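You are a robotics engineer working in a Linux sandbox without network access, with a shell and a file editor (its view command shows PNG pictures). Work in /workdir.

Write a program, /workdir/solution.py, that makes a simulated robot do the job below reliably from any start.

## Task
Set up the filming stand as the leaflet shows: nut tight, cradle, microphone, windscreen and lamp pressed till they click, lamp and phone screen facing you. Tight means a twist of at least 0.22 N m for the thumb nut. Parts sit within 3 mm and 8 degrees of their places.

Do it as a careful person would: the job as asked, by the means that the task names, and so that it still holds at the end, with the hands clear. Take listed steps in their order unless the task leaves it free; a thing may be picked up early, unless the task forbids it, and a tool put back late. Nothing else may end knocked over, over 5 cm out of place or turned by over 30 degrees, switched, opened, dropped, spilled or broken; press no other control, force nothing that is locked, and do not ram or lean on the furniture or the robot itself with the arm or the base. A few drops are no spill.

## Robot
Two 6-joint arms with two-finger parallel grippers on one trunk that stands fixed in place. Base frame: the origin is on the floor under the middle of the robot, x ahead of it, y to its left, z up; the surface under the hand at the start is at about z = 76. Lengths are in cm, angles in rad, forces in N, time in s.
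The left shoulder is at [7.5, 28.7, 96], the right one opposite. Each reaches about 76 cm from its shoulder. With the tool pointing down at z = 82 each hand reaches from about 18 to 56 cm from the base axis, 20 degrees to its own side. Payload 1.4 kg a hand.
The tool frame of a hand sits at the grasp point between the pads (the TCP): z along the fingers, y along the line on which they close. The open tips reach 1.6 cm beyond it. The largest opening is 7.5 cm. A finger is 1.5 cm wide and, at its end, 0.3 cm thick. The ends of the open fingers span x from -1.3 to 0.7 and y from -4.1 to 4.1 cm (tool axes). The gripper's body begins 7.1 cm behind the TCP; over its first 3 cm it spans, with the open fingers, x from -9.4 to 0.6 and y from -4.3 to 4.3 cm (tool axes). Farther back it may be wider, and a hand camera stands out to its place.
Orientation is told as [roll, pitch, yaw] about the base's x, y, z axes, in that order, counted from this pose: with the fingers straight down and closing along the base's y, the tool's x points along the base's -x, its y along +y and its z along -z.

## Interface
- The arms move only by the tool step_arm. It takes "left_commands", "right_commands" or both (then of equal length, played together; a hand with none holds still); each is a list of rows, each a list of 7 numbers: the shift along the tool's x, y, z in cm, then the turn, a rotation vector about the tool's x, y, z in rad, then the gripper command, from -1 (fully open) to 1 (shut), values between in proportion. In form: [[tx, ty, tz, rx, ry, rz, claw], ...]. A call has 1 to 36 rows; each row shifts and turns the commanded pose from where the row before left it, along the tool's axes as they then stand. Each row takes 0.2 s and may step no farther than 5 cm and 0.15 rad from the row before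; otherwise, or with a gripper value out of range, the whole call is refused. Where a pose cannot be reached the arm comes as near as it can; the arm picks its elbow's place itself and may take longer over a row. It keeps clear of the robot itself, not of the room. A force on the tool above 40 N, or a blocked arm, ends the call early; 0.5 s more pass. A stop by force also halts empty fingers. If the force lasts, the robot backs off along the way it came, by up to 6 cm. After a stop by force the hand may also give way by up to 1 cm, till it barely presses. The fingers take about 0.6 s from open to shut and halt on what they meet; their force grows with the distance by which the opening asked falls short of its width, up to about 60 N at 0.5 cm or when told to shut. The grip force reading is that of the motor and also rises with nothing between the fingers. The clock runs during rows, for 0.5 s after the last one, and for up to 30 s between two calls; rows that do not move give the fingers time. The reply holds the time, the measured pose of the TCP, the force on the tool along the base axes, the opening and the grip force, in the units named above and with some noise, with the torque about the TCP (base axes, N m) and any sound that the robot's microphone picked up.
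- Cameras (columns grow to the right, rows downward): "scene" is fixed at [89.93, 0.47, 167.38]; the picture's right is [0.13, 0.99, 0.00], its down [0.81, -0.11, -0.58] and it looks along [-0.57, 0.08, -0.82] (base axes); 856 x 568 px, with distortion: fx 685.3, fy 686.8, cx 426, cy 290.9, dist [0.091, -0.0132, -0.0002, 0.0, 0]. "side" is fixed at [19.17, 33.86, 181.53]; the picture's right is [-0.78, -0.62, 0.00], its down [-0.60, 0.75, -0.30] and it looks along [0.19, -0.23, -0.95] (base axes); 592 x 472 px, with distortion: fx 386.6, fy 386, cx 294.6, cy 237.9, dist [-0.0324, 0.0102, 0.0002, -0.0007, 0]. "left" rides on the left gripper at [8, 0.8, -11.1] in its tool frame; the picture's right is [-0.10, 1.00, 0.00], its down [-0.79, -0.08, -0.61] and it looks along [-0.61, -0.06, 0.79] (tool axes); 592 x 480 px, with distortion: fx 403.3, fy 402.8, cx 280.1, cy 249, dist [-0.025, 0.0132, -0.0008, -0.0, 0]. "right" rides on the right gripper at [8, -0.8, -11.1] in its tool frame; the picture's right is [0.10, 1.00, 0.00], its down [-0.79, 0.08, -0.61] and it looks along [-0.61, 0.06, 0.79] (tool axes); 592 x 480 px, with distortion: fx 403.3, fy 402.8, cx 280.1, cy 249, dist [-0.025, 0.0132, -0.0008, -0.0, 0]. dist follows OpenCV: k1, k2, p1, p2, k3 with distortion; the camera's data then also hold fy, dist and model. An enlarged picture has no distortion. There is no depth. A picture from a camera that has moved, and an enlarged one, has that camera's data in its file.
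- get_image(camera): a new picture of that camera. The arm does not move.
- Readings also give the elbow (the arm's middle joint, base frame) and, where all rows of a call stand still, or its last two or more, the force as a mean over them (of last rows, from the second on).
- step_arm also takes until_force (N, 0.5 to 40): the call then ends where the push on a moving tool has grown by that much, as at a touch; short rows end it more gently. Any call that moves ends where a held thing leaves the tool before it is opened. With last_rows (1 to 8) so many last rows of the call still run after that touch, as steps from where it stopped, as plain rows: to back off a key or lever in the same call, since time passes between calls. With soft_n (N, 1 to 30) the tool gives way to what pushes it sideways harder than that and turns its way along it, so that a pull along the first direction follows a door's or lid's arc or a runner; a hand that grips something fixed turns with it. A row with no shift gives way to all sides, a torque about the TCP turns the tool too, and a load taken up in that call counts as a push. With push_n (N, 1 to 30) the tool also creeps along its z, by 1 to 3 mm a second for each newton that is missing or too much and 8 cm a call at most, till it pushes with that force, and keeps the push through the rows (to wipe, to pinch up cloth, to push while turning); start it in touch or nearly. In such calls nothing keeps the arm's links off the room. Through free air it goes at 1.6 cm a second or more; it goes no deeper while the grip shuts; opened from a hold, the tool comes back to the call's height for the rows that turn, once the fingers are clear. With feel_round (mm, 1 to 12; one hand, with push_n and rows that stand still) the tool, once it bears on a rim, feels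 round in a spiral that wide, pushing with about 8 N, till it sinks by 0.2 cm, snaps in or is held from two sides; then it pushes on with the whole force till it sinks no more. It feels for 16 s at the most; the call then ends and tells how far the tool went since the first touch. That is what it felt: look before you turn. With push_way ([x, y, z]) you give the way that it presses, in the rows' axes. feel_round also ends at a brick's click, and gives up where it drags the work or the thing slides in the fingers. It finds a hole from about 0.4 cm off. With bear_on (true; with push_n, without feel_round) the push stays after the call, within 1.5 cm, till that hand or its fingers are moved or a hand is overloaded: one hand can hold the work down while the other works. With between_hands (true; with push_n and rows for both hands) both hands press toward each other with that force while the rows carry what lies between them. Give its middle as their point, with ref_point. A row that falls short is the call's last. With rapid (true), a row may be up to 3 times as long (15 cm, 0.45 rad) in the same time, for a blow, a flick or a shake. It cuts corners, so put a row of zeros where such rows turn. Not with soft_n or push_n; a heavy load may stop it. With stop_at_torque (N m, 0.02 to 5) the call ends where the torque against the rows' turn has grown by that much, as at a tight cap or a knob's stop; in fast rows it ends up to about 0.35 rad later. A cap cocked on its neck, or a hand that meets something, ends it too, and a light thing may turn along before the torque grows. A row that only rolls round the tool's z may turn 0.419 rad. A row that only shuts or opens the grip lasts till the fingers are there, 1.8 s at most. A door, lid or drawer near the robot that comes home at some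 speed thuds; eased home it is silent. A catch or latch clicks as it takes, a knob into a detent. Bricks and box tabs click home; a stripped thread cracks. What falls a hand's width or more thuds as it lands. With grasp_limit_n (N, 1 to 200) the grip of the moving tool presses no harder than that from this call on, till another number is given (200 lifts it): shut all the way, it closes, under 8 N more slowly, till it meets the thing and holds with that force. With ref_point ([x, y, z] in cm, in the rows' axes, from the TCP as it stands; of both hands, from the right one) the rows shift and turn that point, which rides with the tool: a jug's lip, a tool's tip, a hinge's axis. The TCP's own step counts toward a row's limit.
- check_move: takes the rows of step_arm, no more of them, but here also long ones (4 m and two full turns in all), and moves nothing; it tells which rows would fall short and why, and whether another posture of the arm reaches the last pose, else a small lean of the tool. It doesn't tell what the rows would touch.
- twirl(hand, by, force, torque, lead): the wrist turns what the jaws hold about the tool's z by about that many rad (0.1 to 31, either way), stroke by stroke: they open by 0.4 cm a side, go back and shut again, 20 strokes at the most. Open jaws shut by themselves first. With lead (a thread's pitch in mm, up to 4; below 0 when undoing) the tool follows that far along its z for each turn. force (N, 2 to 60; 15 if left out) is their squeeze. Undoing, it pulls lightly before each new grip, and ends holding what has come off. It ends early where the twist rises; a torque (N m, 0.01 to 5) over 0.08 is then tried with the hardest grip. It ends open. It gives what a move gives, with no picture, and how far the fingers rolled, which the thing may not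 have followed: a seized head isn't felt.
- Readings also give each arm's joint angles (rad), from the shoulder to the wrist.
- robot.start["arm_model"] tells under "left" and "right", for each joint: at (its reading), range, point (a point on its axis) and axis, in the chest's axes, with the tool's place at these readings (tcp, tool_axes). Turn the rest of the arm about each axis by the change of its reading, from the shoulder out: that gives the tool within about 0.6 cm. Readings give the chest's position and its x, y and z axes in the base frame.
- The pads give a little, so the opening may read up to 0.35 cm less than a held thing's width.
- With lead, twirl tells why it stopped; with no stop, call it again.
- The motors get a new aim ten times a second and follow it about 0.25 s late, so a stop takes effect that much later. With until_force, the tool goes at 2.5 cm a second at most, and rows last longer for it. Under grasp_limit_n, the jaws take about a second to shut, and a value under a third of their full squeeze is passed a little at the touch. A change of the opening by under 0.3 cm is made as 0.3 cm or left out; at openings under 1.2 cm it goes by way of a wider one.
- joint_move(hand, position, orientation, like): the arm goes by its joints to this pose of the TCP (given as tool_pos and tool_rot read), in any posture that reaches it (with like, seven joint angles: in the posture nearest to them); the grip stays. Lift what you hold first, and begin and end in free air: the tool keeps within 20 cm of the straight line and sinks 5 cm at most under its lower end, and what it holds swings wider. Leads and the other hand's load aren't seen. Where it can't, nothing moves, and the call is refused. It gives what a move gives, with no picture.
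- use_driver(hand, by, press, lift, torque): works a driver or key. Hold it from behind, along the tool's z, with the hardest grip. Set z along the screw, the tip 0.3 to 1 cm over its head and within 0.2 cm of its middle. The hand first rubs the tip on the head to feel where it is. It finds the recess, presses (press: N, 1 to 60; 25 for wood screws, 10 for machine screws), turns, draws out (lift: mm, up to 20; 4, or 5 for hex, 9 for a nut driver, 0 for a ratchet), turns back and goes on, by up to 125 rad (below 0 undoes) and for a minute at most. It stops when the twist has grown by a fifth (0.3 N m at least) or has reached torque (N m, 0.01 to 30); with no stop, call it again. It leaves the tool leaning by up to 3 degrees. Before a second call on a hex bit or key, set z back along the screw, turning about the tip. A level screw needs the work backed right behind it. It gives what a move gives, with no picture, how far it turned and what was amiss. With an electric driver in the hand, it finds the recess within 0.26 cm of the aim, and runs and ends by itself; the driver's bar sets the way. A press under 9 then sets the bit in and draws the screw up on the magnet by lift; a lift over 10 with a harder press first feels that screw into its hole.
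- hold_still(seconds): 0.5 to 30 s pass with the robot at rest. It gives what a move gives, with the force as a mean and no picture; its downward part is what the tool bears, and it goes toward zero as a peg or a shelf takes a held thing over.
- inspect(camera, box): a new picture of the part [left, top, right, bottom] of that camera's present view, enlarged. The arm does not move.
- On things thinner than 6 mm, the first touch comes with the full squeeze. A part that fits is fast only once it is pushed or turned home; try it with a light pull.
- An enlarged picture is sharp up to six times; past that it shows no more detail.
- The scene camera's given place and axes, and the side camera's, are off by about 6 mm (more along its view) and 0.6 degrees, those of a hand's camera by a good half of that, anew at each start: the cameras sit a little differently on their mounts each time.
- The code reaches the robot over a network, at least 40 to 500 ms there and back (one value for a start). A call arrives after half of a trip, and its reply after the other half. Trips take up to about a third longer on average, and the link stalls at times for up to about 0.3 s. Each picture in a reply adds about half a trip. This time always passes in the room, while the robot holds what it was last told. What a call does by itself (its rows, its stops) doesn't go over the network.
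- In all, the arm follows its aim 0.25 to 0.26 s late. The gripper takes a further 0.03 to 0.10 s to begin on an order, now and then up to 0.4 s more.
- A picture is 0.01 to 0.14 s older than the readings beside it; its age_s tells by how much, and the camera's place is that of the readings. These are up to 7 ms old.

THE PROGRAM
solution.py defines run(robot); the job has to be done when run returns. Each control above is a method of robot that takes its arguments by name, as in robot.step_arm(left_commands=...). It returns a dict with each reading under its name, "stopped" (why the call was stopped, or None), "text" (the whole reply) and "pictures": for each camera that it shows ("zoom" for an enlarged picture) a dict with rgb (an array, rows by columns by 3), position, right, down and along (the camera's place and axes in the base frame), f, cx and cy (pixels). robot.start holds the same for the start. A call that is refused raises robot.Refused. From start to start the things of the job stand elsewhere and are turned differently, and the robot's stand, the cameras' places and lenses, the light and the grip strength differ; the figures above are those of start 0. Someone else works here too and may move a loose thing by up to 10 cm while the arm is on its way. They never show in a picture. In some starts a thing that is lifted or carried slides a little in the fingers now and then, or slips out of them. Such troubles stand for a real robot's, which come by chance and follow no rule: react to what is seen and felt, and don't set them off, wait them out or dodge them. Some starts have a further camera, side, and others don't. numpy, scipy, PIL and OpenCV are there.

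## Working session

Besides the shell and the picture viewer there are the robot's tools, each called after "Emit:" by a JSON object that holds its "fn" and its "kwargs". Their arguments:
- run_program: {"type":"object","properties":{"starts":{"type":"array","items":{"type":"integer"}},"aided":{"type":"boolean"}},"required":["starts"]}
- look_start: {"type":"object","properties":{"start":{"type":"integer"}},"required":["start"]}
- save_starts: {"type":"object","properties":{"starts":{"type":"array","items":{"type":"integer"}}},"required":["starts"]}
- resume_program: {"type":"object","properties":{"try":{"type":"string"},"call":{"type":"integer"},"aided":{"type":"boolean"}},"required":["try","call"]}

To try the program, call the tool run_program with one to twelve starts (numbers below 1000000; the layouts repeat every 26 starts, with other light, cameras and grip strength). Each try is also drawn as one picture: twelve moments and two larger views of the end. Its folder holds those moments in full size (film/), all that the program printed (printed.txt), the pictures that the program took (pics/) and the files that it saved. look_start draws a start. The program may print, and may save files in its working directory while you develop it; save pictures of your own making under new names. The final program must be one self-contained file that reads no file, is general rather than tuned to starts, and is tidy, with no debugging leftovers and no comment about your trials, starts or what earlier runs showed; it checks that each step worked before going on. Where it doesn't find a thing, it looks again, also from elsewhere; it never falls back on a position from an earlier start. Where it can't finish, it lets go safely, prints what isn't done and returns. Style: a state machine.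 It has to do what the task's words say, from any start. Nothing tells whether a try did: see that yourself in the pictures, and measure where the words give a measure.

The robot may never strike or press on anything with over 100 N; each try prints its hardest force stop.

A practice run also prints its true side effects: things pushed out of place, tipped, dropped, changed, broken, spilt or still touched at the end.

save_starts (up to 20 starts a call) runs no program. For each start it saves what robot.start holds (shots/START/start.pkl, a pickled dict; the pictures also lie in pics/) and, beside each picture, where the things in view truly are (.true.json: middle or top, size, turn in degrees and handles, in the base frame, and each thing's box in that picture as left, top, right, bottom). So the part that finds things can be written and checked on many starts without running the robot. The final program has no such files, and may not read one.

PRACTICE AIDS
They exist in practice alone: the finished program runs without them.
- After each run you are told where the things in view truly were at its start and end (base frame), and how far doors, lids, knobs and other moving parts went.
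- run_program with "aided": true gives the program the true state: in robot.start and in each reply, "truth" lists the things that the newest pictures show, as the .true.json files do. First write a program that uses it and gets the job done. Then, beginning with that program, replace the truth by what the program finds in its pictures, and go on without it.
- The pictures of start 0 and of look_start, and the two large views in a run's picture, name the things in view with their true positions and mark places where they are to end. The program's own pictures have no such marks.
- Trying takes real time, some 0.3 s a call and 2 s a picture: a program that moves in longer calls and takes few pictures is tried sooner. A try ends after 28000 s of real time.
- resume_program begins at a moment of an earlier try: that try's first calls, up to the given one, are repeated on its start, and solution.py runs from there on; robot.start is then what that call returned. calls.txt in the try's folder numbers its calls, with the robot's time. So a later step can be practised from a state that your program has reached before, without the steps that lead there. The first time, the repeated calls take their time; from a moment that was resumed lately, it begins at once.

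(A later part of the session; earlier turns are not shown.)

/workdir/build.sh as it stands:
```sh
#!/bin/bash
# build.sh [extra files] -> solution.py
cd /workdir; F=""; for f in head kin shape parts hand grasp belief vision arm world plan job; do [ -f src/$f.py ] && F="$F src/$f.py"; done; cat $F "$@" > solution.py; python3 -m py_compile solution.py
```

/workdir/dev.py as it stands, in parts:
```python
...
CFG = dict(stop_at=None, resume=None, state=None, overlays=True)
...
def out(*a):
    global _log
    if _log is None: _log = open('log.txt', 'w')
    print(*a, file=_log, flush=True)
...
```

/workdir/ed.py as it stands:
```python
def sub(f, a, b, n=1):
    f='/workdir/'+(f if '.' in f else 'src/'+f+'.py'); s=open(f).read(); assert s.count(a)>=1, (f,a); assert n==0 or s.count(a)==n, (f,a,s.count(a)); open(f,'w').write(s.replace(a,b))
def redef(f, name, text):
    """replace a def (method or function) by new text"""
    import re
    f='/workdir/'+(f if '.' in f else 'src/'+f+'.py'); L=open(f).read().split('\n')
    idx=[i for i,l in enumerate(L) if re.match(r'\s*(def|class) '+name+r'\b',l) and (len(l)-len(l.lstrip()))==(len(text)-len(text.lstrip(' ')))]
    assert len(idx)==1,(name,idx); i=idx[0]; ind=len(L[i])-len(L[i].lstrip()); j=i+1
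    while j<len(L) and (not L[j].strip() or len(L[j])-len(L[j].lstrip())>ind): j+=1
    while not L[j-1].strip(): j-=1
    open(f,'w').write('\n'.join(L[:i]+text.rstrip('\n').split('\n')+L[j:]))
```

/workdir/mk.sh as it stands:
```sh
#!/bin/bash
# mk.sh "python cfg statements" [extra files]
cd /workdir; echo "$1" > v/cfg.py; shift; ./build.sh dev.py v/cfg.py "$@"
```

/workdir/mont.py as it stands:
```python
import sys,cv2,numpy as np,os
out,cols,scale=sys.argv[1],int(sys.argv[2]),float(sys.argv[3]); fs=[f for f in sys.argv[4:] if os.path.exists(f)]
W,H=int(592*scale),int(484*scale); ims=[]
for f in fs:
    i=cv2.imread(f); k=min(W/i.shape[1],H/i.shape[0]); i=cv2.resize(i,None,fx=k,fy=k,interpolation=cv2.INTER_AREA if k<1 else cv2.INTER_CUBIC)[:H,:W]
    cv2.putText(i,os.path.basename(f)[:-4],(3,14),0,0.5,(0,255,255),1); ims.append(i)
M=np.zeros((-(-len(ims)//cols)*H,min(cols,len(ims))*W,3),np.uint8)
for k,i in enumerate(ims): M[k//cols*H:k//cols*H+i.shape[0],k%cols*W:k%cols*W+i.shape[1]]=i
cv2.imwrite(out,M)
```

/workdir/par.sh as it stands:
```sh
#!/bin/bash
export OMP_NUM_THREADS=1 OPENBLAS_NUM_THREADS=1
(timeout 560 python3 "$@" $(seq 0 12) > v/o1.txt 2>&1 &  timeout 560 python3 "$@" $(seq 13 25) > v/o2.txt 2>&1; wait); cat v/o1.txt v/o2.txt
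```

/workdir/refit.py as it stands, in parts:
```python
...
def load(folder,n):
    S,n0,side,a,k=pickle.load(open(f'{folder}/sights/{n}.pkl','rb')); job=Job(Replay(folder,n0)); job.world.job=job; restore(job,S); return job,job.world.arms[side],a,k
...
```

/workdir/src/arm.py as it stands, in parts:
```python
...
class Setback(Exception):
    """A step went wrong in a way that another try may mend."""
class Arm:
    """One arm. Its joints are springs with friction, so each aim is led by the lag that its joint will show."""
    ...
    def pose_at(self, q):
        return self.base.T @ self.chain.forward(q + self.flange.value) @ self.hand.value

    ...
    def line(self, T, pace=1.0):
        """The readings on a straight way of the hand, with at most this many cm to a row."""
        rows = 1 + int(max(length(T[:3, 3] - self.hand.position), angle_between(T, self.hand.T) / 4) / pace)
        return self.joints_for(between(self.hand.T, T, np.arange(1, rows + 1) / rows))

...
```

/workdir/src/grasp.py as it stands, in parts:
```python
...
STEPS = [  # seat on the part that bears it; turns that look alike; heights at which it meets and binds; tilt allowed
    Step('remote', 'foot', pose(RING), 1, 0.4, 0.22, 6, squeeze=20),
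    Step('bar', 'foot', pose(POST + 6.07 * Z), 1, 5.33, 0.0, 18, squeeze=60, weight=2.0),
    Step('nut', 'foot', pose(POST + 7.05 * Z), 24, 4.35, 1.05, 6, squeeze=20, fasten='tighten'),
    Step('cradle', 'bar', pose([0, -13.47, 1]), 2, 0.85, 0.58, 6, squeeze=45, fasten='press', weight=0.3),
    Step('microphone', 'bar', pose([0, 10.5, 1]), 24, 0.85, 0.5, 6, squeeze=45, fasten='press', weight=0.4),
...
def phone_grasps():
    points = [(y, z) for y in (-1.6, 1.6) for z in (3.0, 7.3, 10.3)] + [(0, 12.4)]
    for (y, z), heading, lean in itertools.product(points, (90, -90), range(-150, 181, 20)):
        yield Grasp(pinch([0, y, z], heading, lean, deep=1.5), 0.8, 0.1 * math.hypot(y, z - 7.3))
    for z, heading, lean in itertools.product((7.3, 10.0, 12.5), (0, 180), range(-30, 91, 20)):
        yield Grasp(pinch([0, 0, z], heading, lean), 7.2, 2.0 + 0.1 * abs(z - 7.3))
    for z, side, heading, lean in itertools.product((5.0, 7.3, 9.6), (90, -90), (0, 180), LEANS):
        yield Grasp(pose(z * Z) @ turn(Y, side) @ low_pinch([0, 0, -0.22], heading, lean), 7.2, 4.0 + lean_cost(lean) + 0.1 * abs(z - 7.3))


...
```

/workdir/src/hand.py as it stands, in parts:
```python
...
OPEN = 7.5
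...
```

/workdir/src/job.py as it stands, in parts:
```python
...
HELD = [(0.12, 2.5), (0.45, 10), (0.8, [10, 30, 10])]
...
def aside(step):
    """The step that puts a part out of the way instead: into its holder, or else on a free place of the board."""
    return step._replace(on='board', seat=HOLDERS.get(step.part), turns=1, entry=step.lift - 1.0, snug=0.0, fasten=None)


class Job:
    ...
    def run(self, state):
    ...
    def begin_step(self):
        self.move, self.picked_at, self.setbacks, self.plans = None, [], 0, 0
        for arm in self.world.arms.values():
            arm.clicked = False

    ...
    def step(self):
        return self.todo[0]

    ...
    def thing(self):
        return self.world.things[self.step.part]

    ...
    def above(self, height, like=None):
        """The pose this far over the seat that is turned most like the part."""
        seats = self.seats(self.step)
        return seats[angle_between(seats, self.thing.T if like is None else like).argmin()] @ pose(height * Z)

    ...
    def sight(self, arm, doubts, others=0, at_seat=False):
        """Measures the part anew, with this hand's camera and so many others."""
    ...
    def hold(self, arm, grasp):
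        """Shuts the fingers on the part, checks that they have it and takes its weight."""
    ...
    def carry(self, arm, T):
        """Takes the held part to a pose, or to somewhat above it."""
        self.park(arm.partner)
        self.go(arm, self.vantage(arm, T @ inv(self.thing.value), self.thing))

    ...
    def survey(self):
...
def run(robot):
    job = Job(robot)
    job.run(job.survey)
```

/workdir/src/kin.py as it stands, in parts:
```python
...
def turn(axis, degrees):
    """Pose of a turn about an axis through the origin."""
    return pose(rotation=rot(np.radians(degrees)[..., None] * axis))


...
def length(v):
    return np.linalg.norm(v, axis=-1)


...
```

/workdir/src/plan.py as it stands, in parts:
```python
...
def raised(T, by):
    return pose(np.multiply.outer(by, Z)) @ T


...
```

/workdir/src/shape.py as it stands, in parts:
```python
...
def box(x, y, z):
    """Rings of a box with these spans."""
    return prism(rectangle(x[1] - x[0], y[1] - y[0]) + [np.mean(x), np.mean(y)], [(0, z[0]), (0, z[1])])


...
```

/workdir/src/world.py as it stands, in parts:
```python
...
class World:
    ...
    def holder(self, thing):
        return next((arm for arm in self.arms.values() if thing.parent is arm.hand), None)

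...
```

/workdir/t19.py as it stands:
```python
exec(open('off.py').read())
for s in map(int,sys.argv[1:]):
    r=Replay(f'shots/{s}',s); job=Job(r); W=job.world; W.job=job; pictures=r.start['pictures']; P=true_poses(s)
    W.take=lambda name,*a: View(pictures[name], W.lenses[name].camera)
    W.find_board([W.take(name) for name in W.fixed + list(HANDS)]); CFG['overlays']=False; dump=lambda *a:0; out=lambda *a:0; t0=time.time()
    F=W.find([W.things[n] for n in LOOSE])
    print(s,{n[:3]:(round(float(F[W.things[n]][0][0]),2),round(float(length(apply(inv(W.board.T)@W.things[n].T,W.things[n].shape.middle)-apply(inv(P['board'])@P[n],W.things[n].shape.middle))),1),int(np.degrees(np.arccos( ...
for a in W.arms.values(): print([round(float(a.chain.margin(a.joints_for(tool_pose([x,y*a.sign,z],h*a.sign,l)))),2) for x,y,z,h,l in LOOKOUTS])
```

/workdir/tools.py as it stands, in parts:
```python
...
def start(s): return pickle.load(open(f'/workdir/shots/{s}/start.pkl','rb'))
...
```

```bash
cd /workdir && cat > v/e5.py <<'EOF'
import sys; sys.path.insert(0, '/workdir')
from ed import *
sub('grasp', "itertools.product((7.3, 10.0, 12.5), (0, 180), range(-30, 91, 20))", "itertools.product((5.0, 7.3, 10.0, 12.5), (0, 180), range(-130, 131, 20))")
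EOF
python3 v/e5.py; ./build.sh; export OMP_NUM_THREADS=1 OPENBLAS_NUM_THREADS=1; (python3 t6.py phone 0 1 3 4 5 6 7 & python3 t6.py phone 8 10 11 15 18 19; wait)
cat > exp.py <<'EOF'
def experiment(job, spy):
    """scripted slip-outs: the fingers open a little at some point after the pick"""
    W = job.world; job.survey(); job.shaded = []
    rng = np.random.default_rng(int(spy.start['pictures']['scene']['rgb'].sum()) + CFG.get('seed', 0))
    by = {s.part: s for s in STEPS}
    def nominal(step): return (W.things['foot'].T if step.on == 'foot' else nominal(by[step.on])) @ step.seat
    seats = job.seats
    job.seats = lambda step: seats(step) if step.on == 'board' else nominal(step) @ turn(Z, np.arange(step.turns) * 360 / step.turns)
    follow, plan = Arm.follow, {}
    def slipping(arm, path, load=None):
        name = job.step.part
        if name in plan and W.holder(job.thing) is arm and load is None:
            path = np.array(path); p = (arm.pose_at(path) @ job.thing.value)[:, :3, 3]
            far = length(p - job.picked_at[0][:3, 3]) > plan[name]
            if far.any():
                k = far.argmax(); out('  SLIP', name, plan.pop(name), p[k])
                follow(arm, path[:k + 1]); arm.claw = float(np.clip(1 - 2 * (arm.width + 0.5) / OPEN, -1, 1))
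                follow(arm, np.array([*path[k:k + 4], *[path[min(k + 3, len(path) - 1)]] * 2]))
                if W.holder(job.thing): follow(arm, arm.line(raised(arm.hand.T, 1.0)))
                raise Setback('scripted slip')
        return follow(arm, path, load)
    Arm.follow = slipping
    def seat():
        out('  RECOVERED' if job.step.part not in plan else '  carry', job.step.part)
        arm = job.move.hold.arm
        job.carry(arm, job.above(job.step.entry + 1.0, job.move.goal))
        job.sight(arm, HELD, 1)
        job.todo[0] = aside(job.step); job.begin_step(); plan.pop(job.step.part, 0)
        return job.plan
    real = job.seat
    job.seat = lambda: real() if job.step.on == 'board' or job.step.part in ('remote', 'bar', 'lamp') else seat()
    job.todo = [by[n] for n in CFG['parts']]
    for s in job.todo: plan[s.part] = rng.uniform(2.0, 7.0)
    job.check = lambda: None
    for s in list(job.todo):
        job.todo = [s]; job.abandoned = []; job.begin_step(); job.run(job.plan)
EOF
./mk.sh "CFG.update(parts=['windscreen','microphone','bar','phone','lamp'])" exp.py; ./par.sh t19.py | cut -c1-170 | awk '{print}' | head -30
```

```text
0 [42. 10.] |pho 3 R7.2[-1, 0, 8](h90 l50>h0 l50)
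8 [42. 15.] |pho 3 L0.8[0, 0, 12](h0 l70>h-90 l70)
1 [42.  5.] |pho 3 R7.2[-1, 0, 8](h90 l30>h0 l30)
3 [42.  0.] |pho 4 R7.2[-1, 0, 8](h90 l30>h0 l30)
4 [47. 10.] |pho 4 R7.2[-1, 0, 5](h90 l50>h0 l50)
5 [37. 15.] |pho 1 L0.8[0, 2, 7](h0 l50>h-90 l50)
10 [52.  0.] |pho 16 R0.8[0, 0, 12](h0 l30>h96 l61)^L7.2[-2, 0, 7](h0 l100>h0 l102)
6 [42. -5.] |pho 13 R0.8[0, 0, 12](h0 l10>h39 l60)^L7.2[-1, 0, 5](h-105 l36>h0 l90)
11 [52.  5.] |pho 17 R0.8[0, 0, 12](h0 l30>h96 l61)^L7.2[-2, 0, 7](h0 l100>h0 l102)
7 [47.  5.] |pho 14 R0.8[0, 2, 10](h0 l10>h39 l60)^L7.2[-1, 0, 5](h-105 l36>h0 l90)
15 [47.  0.] |pho 14 R0.8[0, 2, 10](h0 l10>h39 l60)^L7.2[-1, 0, 5](h-105 l36>h0 l90)
18 [37.  0.] |pho 3 R7.2[-1, 0, 8](h90 l30>h0 l30)
19 [47. -5.] |pho 14 R0.8[0, 2, 10](h0 l10>h39 l60)^L7.2[-1, 0, 5](h-105 l36>h0 l90)
0 {'win': (0.6, 0.2, 0), 'nut': (0.81, 0.0, 0), 'rem': (0.65, 0.1, 0), 'cra': (0.72, 0.0, 0), 'mic': (0.74, 0.1, 89)} 4s
1 {'win': (0.7, 0.2, 0), 'nut': (0.78, 0.0, 0), 'rem': (0.68, 0.1, 0), 'cra': (0.71, 0.1, 0), 'mic': (0.67, 0.1, 89)} 8s
2 {'win': (0.57, 0.1, 0), 'nut': (0.83, 0.0, 0), 'rem': (0.76, 0.1, 0), 'cra': (0.71, 0.9, 0), 'mic': (0.56, 0.1, 89)} 4s
3 {'win': (0.67, 0.0, 0), 'nut': (0.61, 0.0, 0), 'rem': (0.74, 0.1, 0), 'cra': (0.68, 0.1, 0), 'mic': (0.62, 0.0, 89)} 5s
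4 {'win': (0.72, 0.1, 0), 'nut': (0.77, 0.1, 0), 'rem': (0.75, 0.1, 0), 'cra': (0.66, 0.1, 0), 'mic': (0.62, 0.1, 89)} 5s
5 {'win': (0.48, 0.4, 0), 'nut': (0.72, 0.0, 0), 'rem': (0.0, 42.6, 0), 'cra': (0.67, 0.0, 0), 'mic': (0.62, 0.1, 89)} 7s
6 {'win': (0.65, 0.1, 0), 'nut': (0.69, 0.1, 0), 'rem': (0.76, 0.1, 0), 'cra': (0.77, 0.1, 0), 'mic': (0.57, 0.1, 89)} 5s
7 {'win': (0.68, 0.0, 0), 'nut': (0.84, 0.0, 0), 'rem': (0.73, 0.0, 0), 'cra': (0.67, 1.0, 0), 'mic': (0.65, 0.1, 89)} 6s
8 {'win': (0.58, 0.4, 0), 'nut': (0.78, 0.1, 0), 'rem': (0.7, 0.1, 0), 'cra': (0.56, 0.1, 1), 'mic': (0.57, 0.1, 89)} 15s
9 {'win': (0.69, 0.1, 0), 'nut': (0.78, 0.0, 0), 'rem': (0.65, 0.1, 0), 'cra': (0.63, 0.1, 0), 'mic': (0.62, 0.1, 89)} 5s
10 {'win': (0.68, 0.1, 0), 'nut': (0.76, 0.1, 0), 'rem': (0.61, 0.1, 0), 'cra': (0.59, 0.1, 1), 'mic': (0.6, 0.1, 89)} 17s
11 {'win': (0.64, 0.1, 0), 'nut': (0.74, 0.0, 0), 'rem': (0.68, 0.2, 0), 'cra': (0.57, 0.0, 0), 'mic': (0.64, 0.1, 89)} 11s
12 {'win': (0.73, 0.1, 0), 'nut': (0.79, 0.0, 0), 'rem': (0.63, 0.1, 0), 'cra': (0.68, 0.1, 0), 'mic': (0.66, 0.1, 89)} 9s
[0.17, 0.25, 0.17]
[0.15, 0.23, 0.16]
13 {'win': (0.7, 0.1, 0), 'nut': (0.86, 0.0, 0), 'rem': (0.71, 0.1, 0), 'cra': (0.73, 0.0, 0), 'mic': (0.7, 0.0, 89)} 5s
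14 {'win': (0.73, 0.1, 0), 'nut': (0.85, 0.0, 0), 'rem': (0.67, 0.1, 0), 'cra': (0.7, 0.0, 0), 'mic': (0.59, 0.1, 89)} 5s
15 {'win': (0.69, 0.0, 0), 'nut': (0.82, 0.0, 0), 'rem': (0.63, 0.1, 0), 'cra': (0.57, 0.1, 0), 'mic': (0.55, 0.1, 89)} 11s
16 {'win': (0.64, 0.0, 0), 'nut': (0.75, 0.0, 0), 'rem': (0.7, 0.1, 0), 'cra': (0.66, 0.3, 27), 'mic': (0.62, 0.1, 89)} 13s
17 {'win': (0.71, 0.1, 0), 'nut': (0.71, 0.0, 0), 'rem': (0.52, 0.5, 0), 'cra': (0.57, 0.0, 0), 'mic': (0.56, 0.1, 89)} 9s
18 {'win': (0.65, 0.0, 0), 'nut': (0.77, 0.0, 0), 'rem': (0.65, 0.1, 0), 'cra': (0.7, 0.0, 0), 'mic': (0.69, 0.1, 89)} 5s
19 {'win': (0.65, 0.1, 0), 'nut': (0.74, 0.1, 0), 'rem': (0.69, 0.1, 0), 'cra': (0.68, 0.9, 0), 'mic': (0.59, 0.3, 89)} 12s
20 {'win': (0.74, 0.0, 0), 'nut': (0.84, 0.0, 0), 'rem': (0.81, 0.1, 0), 'cra': (0.67, 0.9, 0), 'mic': (0.63, 0.1, 89)} 5s
21 {'win': (0.71, 0.1, 0), 'nut': (0.85, 0.0, 0), 'rem': (0.7, 0.0, 0), 'cra': (0.71, 1.0, 0), 'mic': (0.59, 0.1, 89)} 10s
22 {'win': (0.64, 0.0, 0), 'nut': (0.69, 0.0, 0), 'rem': (0.77, 0.1, 0), 'cra': (0.71, 0.1, 0), 'mic': (0.57, 0.2, 89)} 9s
23 {'win': (0.66, 0.1, 0), 'nut': (0.65, 0.3, 0), 'rem': (0.64, 0.3, 3), 'cra': (0.59, 1.2, 1), 'mic': (0.57, 0.2, 89)} 26s
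24 {'win': (0.57, 0.1, 0), 'nut': (0.82, 0.0, 0), 'rem': (0.74, 0.1, 0), 'cra': (0.58, 0.0, 1), 'mic': (0.62, 0.1, 89)} 11s
25 {'win': (0.65, 0.1, 0), 'nut': (0.76, 0.0, 0), 'rem': (0.7, 0.1, 0), 'cra': (0.56, 0.1, 0), 'mic': (0.66, 0.1, 89)} 6s
[0.12, 0.19, 0.11]
[0.2, 0.29, 0.21]
```

Emit:
{"fn": "run_program", "kwargs": {"starts": [0,3,7,10,18,8]}}

```text
start 0: the program ran to its end; ended at 788 s after 390 calls; force stops 0; side effects: none; picture: runs/034_start0/film.png
truly, at the start (base frame, cm): shutter remote middle [50.0, -29.2, 77.5], turned 6.0 degrees; cross bar middle [30.0, 9.0, 78.4], turned -90.0 degrees; pink phone middle [49.5, -22.0, 84.2], turned 0.0 degrees; thumb nut middle [55.0, -9.8, 77.6], turned 160.0 degrees; phone cradle middle [46.8, -7.5, 77.7], turned 170.0 degrees; microphone middle [42.3, 27.5, 77.9], turned 114.0 degrees; foam windscreen middle [32.3, 38.5, 78.9], turned -63.0 degrees; small ring lamp middle [49.0, 40.0, 87.6], turned -90.0 degrees; filming stand work board middle [42.0, 10.0, 78.0], turned -90.0 degrees; filming stand foot middle [47.0, 10.0, 82.6], turned -90.0 degrees
truly, at the end (base frame, cm): shutter remote middle [50.0, -29.2, 77.5], turned 6.0 degrees; cross bar middle [34.3, 7.4, 78.4], turned -89.0 degrees; pink phone middle [49.4, -22.1, 84.2], turned 0.0 degrees; thumb nut middle [55.0, -9.8, 77.6], turned 160.0 degrees; phone cradle middle [46.8, -7.5, 77.7], turned 170.0 degrees; microphone middle [31.5, 32.6, 78.0], turned -30.0 degrees; foam windscreen middle [35.0, 39.9, 78.9], turned -67.0 degrees; small ring lamp middle [49.8, 10.0, 95.7], turned -90.0 degrees; filming stand foot middle [47.0, 10.0, 82.6], turned -90.0 degrees; filming stand work board middle [42.0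, 10.0, 78.0], turned -90.0 degrees; leaflet middle [72.0, 10.0, 89.3], turned -90.0 degrees; dragon t-shirt middle [40.4, -65.4, 80.1], its own corners (two of the hem, then the upper outer ends) [[26.9, -61.0, 76.2], [40.5, -63.6, 76.1], [31.9, -73.0, 76.3], [33.5, -57.6, 76.1]], the middle of its top edge [54.4, -66.3, 76.9], 13% lying open
windscreen: scripted slip
The stand is set up.
microphone: scripted slip
The stand is set up.
bar: scripted slip
bar: the fingers missed it
bar: the fingers missed it
bar: the fingers missed it
bar: no hold takes it to its place
bar: no hold takes it to its place
bar: no hold takes it to its place
bar: no hold takes it to its place
bar: no hold takes it to its place
bar: no hold takes it to its place
bar: no hold takes it to its place
bar: no hold takes it to its place
Not done: bar
phone: scripted slip
phone: stopped in row 12 (right hand): the held thing left the tool; the commanded pose is now the measured one
The stand is set up.
lamp: scripted slip
The stand is set up.

start 3: the program ran to its end; ended at 1212 s after 611 calls; force stops 0; side effects: none; picture: runs/034_start3/film.png
truly, at the start (base frame, cm): shutter remote middle [33.2, -37.8, 77.5], turned 22.0 degrees; cross bar middle [30.0, -1.0, 78.4], turned -90.0 degrees; pink phone middle [49.5, -32.0, 84.2], turned 0.0 degrees; thumb nut middle [57.0, -9.1, 77.6], turned -57.0 degrees; phone cradle middle [42.3, -41.0, 77.7], turned 93.0 degrees; microphone middle [45.3, 19.4, 77.9], turned 104.0 degrees; foam windscreen middle [31.2, 29.3, 78.9], turned -19.0 degrees; small ring lamp middle [49.0, 30.0, 87.6], turned -90.0 degrees; filming stand work board middle [42.0, 0.0, 78.0], turned -90.0 degrees; filming stand foot middle [47.0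, 0.0, 82.6], turned -90.0 degrees
truly, at the end (base frame, cm): shutter remote middle [33.2, -37.8, 77.5], turned 22.0 degrees; cross bar middle [33.8, -2.4, 78.0], turned -90.0 degrees; pink phone middle [50.8, -34.8, 79.2], turned -1.0 degrees; thumb nut middle [57.0, -9.1, 77.6], turned -57.0 degrees; phone cradle middle [42.3, -41.0, 77.7], turned 93.0 degrees; microphone middle [35.2, -30.5, 77.9], turned 0.0 degrees; foam windscreen middle [34.9, 34.1, 78.9], turned -34.0 degrees; small ring lamp middle [49.8, 0.0, 95.7], turned -92.0 degrees; filming stand foot middle [47.0, 0.0, 82.6], turned -90.0 degrees; filming stand work board middle [42.0, 0.0, 78.0], turned -90.0 degrees; leaflet middle [72.0, 0.0, 89.3], turned -90.0 degrees; dragon t-shirt middle [40.4, -75.4, 80.1], its own corners (two of the hem, then the upper outer ends) [[26.9, -71.0, 76.2], [40.5, -73.6, 76.1], [31.9, -83.0, 76.3], [33.5, -67.6, 76.1]], the middle of its top edge [54.4, -76.3, 76.9], 13% lying open
windscreen: scripted slip
The stand is set up.
microphone: scripted slip
microphone: it does not show where it was
The stand is set up.
bar: scripted slip
bar: no hold takes it to its place
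bar: no hold takes it to its place
bar: no hold takes it to its place
bar: no hold takes it to its place
bar: no hold takes it to its place
bar: no hold takes it to its place
bar: no hold takes it to its place
bar: no hold takes it to its place
bar: no hold takes it to its place
bar: no hold takes it to its place
bar: no hold takes it to its place
Not done: bar
phone: scripted slip
phone: it is not in sight
phone: no hold takes it to its place
phone: no hold takes it to its place
phone: no hold takes it to its place
phone: no hold takes it to its place
phone: no hold takes it to its place
phone: it is not in sight
Not done: phone
lamp: scripted slip
lamp: it does not show where it was
The stand is set up.

start 7: the program ran to its end; ended at 762 s after 427 calls; force stops 0; side effects: none; picture: runs/034_start7/film.png
truly, at the start (base frame, cm): shutter remote middle [44.6, -29.0, 77.5], turned -147.0 degrees; cross bar middle [35.0, 4.0, 78.4], turned -90.0 degrees; pink phone middle [54.5, -27.0, 84.2], turned 0.0 degrees; thumb nut middle [37.6, -16.4, 77.6], turned 39.0 degrees; phone cradle middle [47.0, -18.3, 77.7], turned -99.0 degrees; microphone middle [39.3, 26.2, 77.9], turned -80.0 degrees; foam windscreen middle [40.4, 31.9, 78.9], turned -109.0 degrees; small ring lamp middle [54.0, 35.0, 87.6], turned -90.0 degrees; filming stand work board middle [47.0, 5.0, 78.0], turned -90.0 degrees; filming stand foot middle [52.0, 5.0, 82.6], turned -90.0 degrees
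truly, at the end (base frame, cm): shutter remote middle [44.6, -29.0, 77.5], turned -147.0 degrees; cross bar middle [54.9, 3.0, 83.2], turned -90.0 degrees; pink phone middle [54.5, -27.0, 84.2], turned 0.0 degrees; thumb nut middle [37.6, -16.4, 77.6], turned 39.0 degrees; phone cradle middle [47.0, -18.3, 77.7], turned -99.0 degrees; microphone middle [35.2, 26.5, 78.0], turned -180.0 degrees; foam windscreen middle [40.0, 39.0, 78.9], turned -100.0 degrees; small ring lamp middle [54.8, 5.0, 95.7], turned -90.0 degrees; filming stand foot middle [52.0, 5.0, 82.6], turned -90.0 degrees; filming stand work board middle [47.0, 5.0, 78.0], turned -90.0 degrees; leaflet middle [77.0, 5.0, 89.3], turned -90.0 degrees; dragon t-shirt middle [45.4, -70.4, 80.1], its own corners (two of the hem, then the upper outer ends) [[31.9, -66.0, 76.2], [45.5, -68.6, 76.1], [36.9, -78.0, 76.3], [38.5, -62.6, 76.1]], the middle of its top edge [59.4, -71.3, 76.9], 13% lying open
windscreen: scripted slip
The stand is set up.
microphone: scripted slip
The stand is set up.
bar: scripted slip
The stand is set up.
phone: scripted slip
The stand is set up.
lamp: scripted slip
The stand is set up.

start 10: the program ran to its end; ended at 996 s after 554 calls; force stops 0; side effects: none; picture: runs/034_start10/film.png
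truly, at the start (base frame, cm): shutter remote middle [50.3, -37.6, 77.5], turned -171.0 degrees; cross bar middle [40.0, -1.0, 78.4], turned -90.0 degrees; pink phone middle [59.5, -32.0, 84.2], turned 0.0 degrees; thumb nut middle [40.6, -22.4, 77.6], turned -38.0 degrees; phone cradle middle [53.7, -24.9, 77.7], turned 103.0 degrees; microphone middle [42.1, 19.6, 77.9], turned -175.0 degrees; foam windscreen middle [45.4, 32.3, 78.9], turned 119.0 degrees; small ring lamp middle [59.0, 30.0, 87.6], turned -90.0 degrees; filming stand work board middle [52.0, 0.0, 78.0], turned -90.0 degrees; filming stand foot middle [57.0, 0.0, 82.6], turned -90.0 degrees
truly, at the end (base frame, cm): shutter remote middle [50.3, -37.6, 77.5], turned -171.0 degrees; cross bar middle [59.9, -2.0, 83.2], turned -90.0 degrees; pink phone middle [59.5, -32.0, 84.2], turned -179.0 degrees; thumb nut middle [40.6, -22.4, 77.6], turned -38.0 degrees; phone cradle middle [53.7, -24.9, 77.7], turned 103.0 degrees; microphone middle [47.6, 26.2, 77.9], turned -1.0 degrees; foam windscreen middle [50.2, 26.7, 78.9], turned 110.0 degrees; small ring lamp middle [59.8, 0.0, 95.7], turned -91.0 degrees; filming stand foot middle [57.0, 0.0, 82.6], turned -90.0 degrees; filming stand work board middle [52.0, 0.0, 78.0], turned -90.0 degrees; leaflet middle [82.0, 0.0, 89.3], turned -90.0 degrees
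windscreen: scripted slip
The stand is set up.
microphone: it does not show where it was
microphone: no hold takes it to its place
microphone: it is not in sight
microphone: no hold takes it to its place
microphone: no hold takes it to its place
microphone: no hold takes it to its place
microphone: no hold takes it to its place
microphone: no hold takes it to its place
microphone: no hold takes it to its place
Not done: microphone
bar: scripted slip
The stand is set up.
phone: scripted slip
phone: stopped in row 13 (right hand): the held thing left the tool; the commanded pose is now the measured one
The stand is set up.
lamp: scripted slip
The stand is set up.

start 18: the program ran to its end; ended at 963 s after 474 calls; force stops 1, the hardest at 40 N; side effects: none; picture: runs/034_start18/film.png
truly, at the start (base frame, cm): shutter remote middle [47.9, -39.3, 77.5], turned 81.0 degrees; cross bar middle [25.0, -1.0, 78.4], turned -90.0 degrees; pink phone middle [44.5, -32.0, 84.2], turned 0.0 degrees; thumb nut middle [32.2, -13.0, 77.6], turned 107.0 degrees; phone cradle middle [26.5, -24.6, 77.7], turned 176.0 degrees; microphone middle [39.4, 23.1, 77.9], turned -73.0 degrees; foam windscreen middle [32.9, 27.1, 78.9], turned -124.0 degrees; small ring lamp middle [44.0, 30.0, 87.6], turned -90.0 degrees; filming stand work board middle [37.0, 0.0, 78.0], turned -90.0 degrees; filming stand foot middle [42.0, 0.0, 82.6], turned -90.0 degrees; leaflet middle [67.0, 0.0, 89.3], turned -90.0 degrees
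truly, at the end (base frame, cm): shutter remote middle [51.3, -41.8, 77.5], turned 69.0 degrees; cross bar middle [44.8, -2.0, 83.2], turned -90.0 degrees; pink phone middle [44.4, -32.0, 84.2], turned 0.0 degrees; thumb nut middle [32.2, -13.0, 77.6], turned 107.0 degrees; phone cradle middle [26.5, -24.6, 77.7], turned 176.0 degrees; microphone middle [30.1, 30.6, 77.9], turned 180.0 degrees; foam windscreen middle [38.0, 14.0, 78.9], turned -123.0 degrees; small ring lamp middle [44.8, 0.0, 95.7], turned -89.0 degrees; filming stand foot middle [42.0, 0.0, 82.6], turned -90.0 degrees; filming stand work board middle [37.0, 0.0, 78.0], turned -90.0 degrees; leaflet middle [67.0, 0.0, 89.3], turned -90.0 degrees
windscreen: scripted slip
The stand is set up.
microphone: scripted slip
The stand is set up.
bar: scripted slip
The stand is set up.
phone: scripted slip
phone: stopped in row 10 (right hand): the force on the tool passed its limit at 40 N (the readings are from after the stop); the commanded pose is now the measured one
phone: it is stuck
phone: it is stuck
phone: it does not show where it was
phone: it does not show where it was
phone: it does not show where it was
phone: it does not show where it was
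phone: it does not show where it was
phone: it does not show where it was
phone: it does not show where it was
The stand is set up.
lamp: scripted slip
The stand is set up.

start 8: the program ran to its end; ended at 988 s after 479 calls; force stops 0; side effects: none; picture: runs/034_start8/film.png
truly, at the start (base frame, cm): shutter remote middle [34.1, -20.3, 77.5], turned 178.0 degrees; cross bar middle [30.0, 14.0, 78.4], turned -90.0 degrees; pink phone middle [49.5, -17.0, 84.2], turned 0.0 degrees; thumb nut middle [57.5, -7.2, 77.6], turned 165.0 degrees; phone cradle middle [38.7, -12.3, 77.7], turned -173.0 degrees; microphone middle [43.5, 36.9, 77.9], turned -97.0 degrees; foam windscreen middle [27.7, 45.4, 78.9], turned -96.0 degrees; small ring lamp middle [49.0, 45.0, 87.6], turned -90.0 degrees; filming stand work board middle [42.0, 15.0, 78.0], turned -90.0 degrees; filming stand foot middle [47.0, 15.0, 82.6], turned -90.0 degrees; leaflet middle [72.0, 15.0, 89.3], turned -90.0 degrees
truly, at the end (base frame, cm): shutter remote middle [34.1, -20.3, 77.5], turned 178.0 degrees; cross bar middle [49.9, 13.0, 83.2], turned -90.0 degrees; pink phone middle [50.1, -25.1, 78.1], turned 6.0 degrees; thumb nut middle [57.5, -7.2, 77.6], turned 165.0 degrees; phone cradle middle [38.7, -12.3, 77.7], turned -173.0 degrees; microphone middle [30.5, 41.5, 77.9], turned -151.0 degrees; foam windscreen middle [39.1, 1.1, 78.9], turned -71.0 degrees; small ring lamp middle [49.8, 15.0, 95.7], turned -91.0 degrees; filming stand foot middle [47.0, 15.0, 82.6], turned -90.0 degrees; filming stand work board middle [42.0, 15.0, 78.0], turned -90.0 degrees; dragon t-shirt middle [40.5, -60.4, 80.1], its own corners (two of the hem, then the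 upper outer ends) [[26.9, -56.0, 76.2], [40.5, -58.6, 76.1], [31.9, -68.0, 76.3], [33.5, -52.6, 76.1]], the middle of its top edge [54.4, -61.3, 76.9], 13% lying open; leaflet middle [72.0, 15.0, 89.3], turned -90.0 degrees; laptop middle [72.3, -55.4, 76.8], turned -78.0 degrees
windscreen: it does not show where it was
windscreen: scripted slip
The stand is set up.
microphone: scripted slip
The stand is set up.
bar: scripted slip
bar: no hold takes it to its place
bar: no hold takes it to its place
The stand is set up.
phone: scripted slip
phone: no hold takes it to its place
phone: no hold takes it to its place
phone: no hold takes it to its place
phone: no hold takes it to its place
phone: no hold takes it to its place
phone: no hold takes it to its place
phone: no hold takes it to its place
phone: no hold takes it to its place
phone: it is not in sight
Not done: phone
lamp: scripted slip
The stand is set up.
```

```bash
cd /workdir; sed -n '/ bar plan/,/ phone plan/p' runs/034_start0/log.txt | grep -v "^==\|settle\|cost 100" | sed 's/ sd \[.*//' | cut -c1-170 | head -40; echo; sed -n '/ bar plan/,/ phone plan/p' runs/034_start3/log.txt | grep "SLIP\|closer\|find" | cut -c1-170 | head -9; echo;  sed -n '/ phone plan/,/ lamp plan/p' runs/034_start3/log.txt | grep "SLIP\|closer\|find\|search" | cut -c1-170 | head -14; echo; sed -n '/ phone plan/,/ lamp plan/p' runs/034_start8/log.txt | grep "SLIP\|closer\|find\|search" | cut -c1-170 | head -8
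```

```text
  route L3.0[-0.   0.6  0.9] [31.  11.4 78.7] h-90 l34 > [50.9 10.3 83.7] h-91 l34 cost 1.6
  106 see bar 0.79 [left:0.67 scene:0.45] togrip [ -8.6   1.5 -79.1]mm [-1.   0.7 -0.2]
  109 see bar 0.86 [left:0.69] togrip [  1.7  -0.2 -31.6]mm [ 0.1 -0.1  0.1]
  111 see bar 0.73 [left:0.66] togrip [ 0.9 -0.3 -1.2]mm [ 0.1 -0.3  0.3]
  113 grip left 0.0 60 -> 2.96 59.8
    114 push rows 3 F [0.2 1.7 1.1] M [ 0.01 -0.05  0.04] w 2.96 off [-198.5    9.8  -50. ]
  117 see bar 0.70 [left:0.74 scene:0.54] inhand 
  route L3.0[0.  0.5 0.9] [30.7 11.4 81.3] h-92 l34 > [50.8 10.3 83.6] h-91 l34 cost 0.9
  SLIP bar 5.445840247879026 [34.6   9.76 82.37]
  !! SETBACK scripted slip
  121 grip left 0.0 60 -> 0.0 46.1
    122 push rows 3 F [ 0.6 -0.7 -0.6] M [-0.02  0.02  0.02] w 0.0 off [-116.6  -16.2   35.9]
  closer bar [(0.4, [35.0, 7.0, 77.0]), (0.39, [35.0, 7.0, 77.0]), (0.39, [34.0, 6.0, 77.0]), (0.31, [35.0, 11.0, 77.0])] -> 0.69
  find bar 0.69 [34.8  7.4 77.9] up[-0.1 -0.  -1. ]
  route L3.0[ 0.   2.8 -1. ] [34.7 12.3 79.3] h-76 l13 > [ 43.1  -1.9 104. ] h-75 l93 ^ R3.0[-0.  -5.6  0.8] [ 38.1  -6.7 109.2] h79 l68 > [50.8  4.2 83.6] h90 l44 cost 1
  137 see bar 0.82 [left:0.69 scene:0.68] togrip [ -4.9  -0.7 -61.8]mm [0.2 0.  0.1]
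  140 see bar 0.79 [left:0.68] togrip [  1.4  -1.1 -16.8]mm [ 0.1  0.3 -0.2]
  142 see bar 0.80 [left:0.70] togrip [-1.9 -0.7 -0.5]mm [ 0.1  0.  -0.1]
  144 grip left 0.0 60 -> 0.98 59.9
  !! SETBACK the fingers missed it
  route R3.0[ 0.  -5.3 -1. ] [34.7  4.3 79.4] h74 l13 > [ 42.1  -2.3 104.7] h80 l87 ^ L3.0[-0.   0.6  0.8] [ 37.4   1.6 105.9] h-68 l85 > [50.8 10.4 83.6] h-90 l44 cost 1
  151 see bar 0.42 [right:0.70 left:0.61] togrip [ -1.8   3.6 -61.2]mm [1.  0.6 0.5]
  153 see bar 0.53 [right:0.67] togrip [  0.5   2.6 -18.1]mm [ 0.1  1.  -0. ]
  155 see bar 0.44 [right:0.70] togrip [-0.4 -1.  -1. ]mm [-0.1 -0.2  0.1]
  156 grip right 0.0 60 -> 0.96 59.9
  !! SETBACK the fingers missed it
  route L3.0[ 0.   2.3 -1. ] [35.2 12.  79.3] h81 l15 > [ 38.8  -6.7 106.3] h-61 l96 ^ R3.0[-0.  -5.6  0.8] [ 31.8  -9.9 109.1] h60 l70 > [50.8  4.2 83.5] h90 l44 cost 16
  163 see bar 0.38 [left:0.56 scene:0.74] togrip [  3.7   3.4 -65.8]mm [-1.   0.2 -0.8]
  165 see bar 0.49 [left:0.55] togrip [ -0.   -1.9 -17.8]mm [-0.2  0.   0.3]
  167 see bar 0.49 [left:0.62] togrip [-0.7  0.1 -0.7]mm [-0.3 -0.  -0. ]
  168 grip left 0.0 60 -> 0.96 60.0
  !! SETBACK the fingers missed it
  route L3.0[ 0.   2.8 -1. ] [35.  12.5 78.9] h-82 l12 > [ 47.9  -4.7 100.7] h-87 l94 ^ R3.0[-0.  -5.6  0.8] [40.3 -8.6 99.9] h61 l90 > [50.8  4.2 83.5] h90 l44 cost 16.8
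  174 see bar 0.50 [left:0.71 scene:0.69] togrip [ -8.3  37.8 -58. ]mm [22.3  0.1 -4.3]
  !! SETBACK no hold takes it to its place
  closer bar [(0.4, [34.0, 6.0, 77.0]), (0.37, [34.0, 8.0, 77.0]), (0.35, [34.0, 8.0, 77.0]), (0.34, [34.0, 7.0, 77.0])] -> 0.73
  find bar 0.73 [34.5  6.9 77. ] up[ 0.4  0.  -0.9]
  !! SETBACK no hold takes it to its place
  closer bar [(0.39, [34.0, 7.0, 77.0]), (0.37, [34.0, 7.0, 77.0]), (0.35, [34.0, 7.0, 77.0]), (0.34, [34.0, 7.0, 77.0])] -> 0.65
  find bar 0.65 [34.6  7.1 76.7] up[ 0.  0. -1.]

  SLIP bar 5.023033197777417 [33.31 -0.12 82.33]
  closer bar [(0.3, [34.0, 2.0, 77.0]), (0.22, [31.0, -1.0, 78.0]), (0.21, [33.0, -3.0, 77.0]), (0.17, [28.0, -3.0, 77.0])] -> 0.80
  find bar 0.80 [33.7 -2.  78. ] up[-0.5  0.   0.9]
  closer bar [(0.47, [34.0, -2.0, 78.0]), (0.32, [34.0, 1.0, 77.0]), (0.3, [34.0, -1.0, 77.0]), (0.28, [26.0, -2.0, 77.0])] -> 0.70
  find bar 0.70 [33.7 -1.6 78. ] up[-0.5 -0.  -0.9]
  closer bar [(0.36, [34.0, -2.0, 78.0]), (0.28, [33.0, 2.0, 77.0]), (0.27, [25.0, 1.0, 77.0]), (0.24, [33.0, -4.0, 77.0])] -> 0.79
  find bar 0.79 [33.7 -2.  78. ] up[ 0.5  0.  -0.9]
  closer bar [(0.41, [34.0, -2.0, 78.0]), (0.27, [34.0, 2.0, 77.0]), (0.22, [31.0, -1.0, 78.0]), (0.21, [33.0, -3.0, 77.0])] -> 0.71
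  find bar 0.71 [33.7 -0.3 78. ] up[ 0.5  0.  -0.9]

  SLIP phone 6.329123385555143 [ 50.9  -27.79  82.43]
== 344 phone search clock 719 real 1081 cpu 278 mem 376
  closer phone [(0.17, [35.0, -0.0, 77.0]), (0.16, [35.0, -0.0, 77.0]), (0.1, [49.0, -34.0, 77.0]), (0.09, [32.0, 0.0, 77.0])] -> 0.29
  find pho 0.29 [28.9 -0.9 75.2] up[-0.9  0.3  0.2]
  closer phone [(0.25, [35.0, -0.0, 77.0]), (0.25, [35.0, -1.0, 77.0]), (0.15, [51.0, -12.0, 92.0]), (0.15, [51.0, -12.0, 92.0])] -> 0.32
  find pho 0.32 [28.3 -1.  77. ] up[-1.  0. -0.]
  closer phone [(0.11, [32.0, -8.0, 77.0]), (0.11, [33.0, 0.0, 77.0]), (0.1, [49.0, -34.0, 77.0]), (0.1, [49.0, -34.0, 77.0])] -> 0.25
  find pho 0.25 [29.3 -0.9 77.5] up[-1.  0.  0.]
== 385 phone search clock 780 real 1192 cpu 316 mem 376
  closer phone [(0.19, [32.0, -2.0, 76.0]), (0.12, [32.0, 0.0, 77.0]), (0.11, [48.0, -34.0, 77.0]), (0.1, [32.0, -7.0, 77.0])] -> 0.33
  find pho 0.33 [28.8  1.  76.2] up[0.9 0.3 0.2]
  closer phone [(0.25, [35.0, -0.0, 77.0]), (0.24, [35.0, -1.0, 77.0]), (0.19, [32.0, -2.0, 76.0]), (0.18, [30.0, -1.0, 77.0])] -> 0.46
  find pho 0.46 [29.1  0.7 76.2] up[1.  0.2 0.2]
== 410 phone search clock 824 real 1257 cpu 342 mem 376

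  SLIP phone 4.121500536262764 [ 48.87 -17.29  80.7 ]
== 258 phone search clock 518 real 762 cpu 138 mem 345
  closer phone [(0.18, [47.0, 11.0, 78.0]), (0.16, [47.0, 8.0, 78.0]), (0.16, [47.0, 11.0, 78.0]), (0.16, [48.0, 8.0, 78.0])] -> 0.41
  find pho 0.41 [ 49.7 -14.5  83.3] up[0.2 0.2 0.9]
  closer phone [(0.17, [27.0, 13.0, 77.0]), (0.16, [51.0, 2.0, 91.0]), (0.16, [51.0, 2.0, 91.0]), (0.16, [27.0, 13.0, 77.0])] -> 0.53
  find pho 0.53 [27.1 15.3 75.7] up[ 1.  -0.3  0. ]
== 284 phone search clock 559 real 843 cpu 170 mem 345
  closer phone [(0.28, [27.0, 15.0, 76.0]), (0.23, [27.0, 13.0, 77.0]), (0.2, [28.0, 13.0, 77.0]), (0.16, [28.0, 13.0, 77.0])] -> 0.45
```

```bash
cd /workdir && ls runs/034_start8/ov | sed -n '/^02[5-7]/p' | tr '\n' ' '; ls runs/034_start3/ov | sed -n '/^03[4-6]/p' | tr '\n' ' '; ls runs/034_start3/ov | sed -n '/^02[0-2]/p' | tr '\n' ' '; cat > pic.py <<'EOF'
# pic.py run n[:x0,y0,x1,y1] ... -> v/p_k.png raw pictures
import sys,pickle,cv2
for a in sys.argv[1:]:
    run,n,*box=a.split(':'); p=pickle.load(open(f'runs/{run}/raw/{n}.pkl','rb')); im=cv2.imdecode(p['rgb'],1)[:,:,::-1]
    if im.shape[0]==480: im=im[::-1,::-1]
    if box: x0,y0,x1,y1=map(int,box[0].split(',')); im=cv2.resize(im[y0:y1,x0:x1],None,fx=600/(x1-x0),fy=600/(x1-x0))
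    cv2.imwrite(f'v/{run[4:]}_{n}.png',im); print(f'v/{run[4:]}_{n}.png',end=' ')
EOF
sed -n '258,272p' runs/034_start8/calls.txt | tr '\n' ';'; sed -n '344,356p' runs/034_start3/calls.txt | tr '\n' ';'
```

```text
0267_left.jpg 0267_right.jpg 0267_scene.jpg 0267_side.jpg 0270_right.jpg 0270_scene.jpg 0270_side.jpg 0272_right.jpg 0272_side.jpg 0352_left.jpg 0352_right.jpg 0352_scene.jpg 0352_side.jpg 0356_left.jpg 0356_right.jpg 0356_scene.jpg 0356_side.jpg 0365_left.jpg 0365_right.jpg 0365_scene.jpg 0365_side.jpg 0369_left.jpg 0369_right.jpg 0369_scene.jpg 0369_side.jpg 0200_left.jpg 0200_right.jpg 0200_scene.jpg 0200_side.jpg 0209_left.jpg 0209_right.jpg 0209_scene.jpg 0209_side.jpg 0211_scene.jpg 0211_side.jpg 0213_scene.jpg 0213_side.jpg 0222_left.jpg 0222_right.jpg 0222_scene.jpg 0222_side.jpg 0225_right.jpg 0225_scene.jpg 0225_side.jpg 258 517.5 s step_arm;259 525.4 s step_arm;260 527.2 s step_arm;261 528.7 s step_arm;262 529.8 s step_arm;263 529.9 s get_image;264 530.3 s get_image;265 531.4 s get_image;266 531.9 s get_image;267 532.3 s get_image;268 534.7 s inspect;269 535.1 s inspect;270 535.5 s inspect;271 541.3 s inspect;272 542.0 s inspect;344 719.2 s step_arm;345 720.2 s step_arm;346 725.4 s step_arm;347 726.8 s step_arm;348 726.9 s get_image;349 727.2 s get_image;350 728.0 s get_image;351 728.9 s get_image;352 729.1 s get_image;353 731.3 s inspect;354 731.6 s inspect;355 731.8 s inspect;356 732.1 s inspect;
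```

```bash
cd /workdir && python3 mont.py v/m.png 3 0.7 $(python3 pic.py 034_start8:265 034_start8:266:120,200,480,480 034_start8:267:200,20,520,280 034_start3:350 034_start3:351:120,200,480,480 034_start3:352:200,20,520,280)
```

```text
(no output)
```

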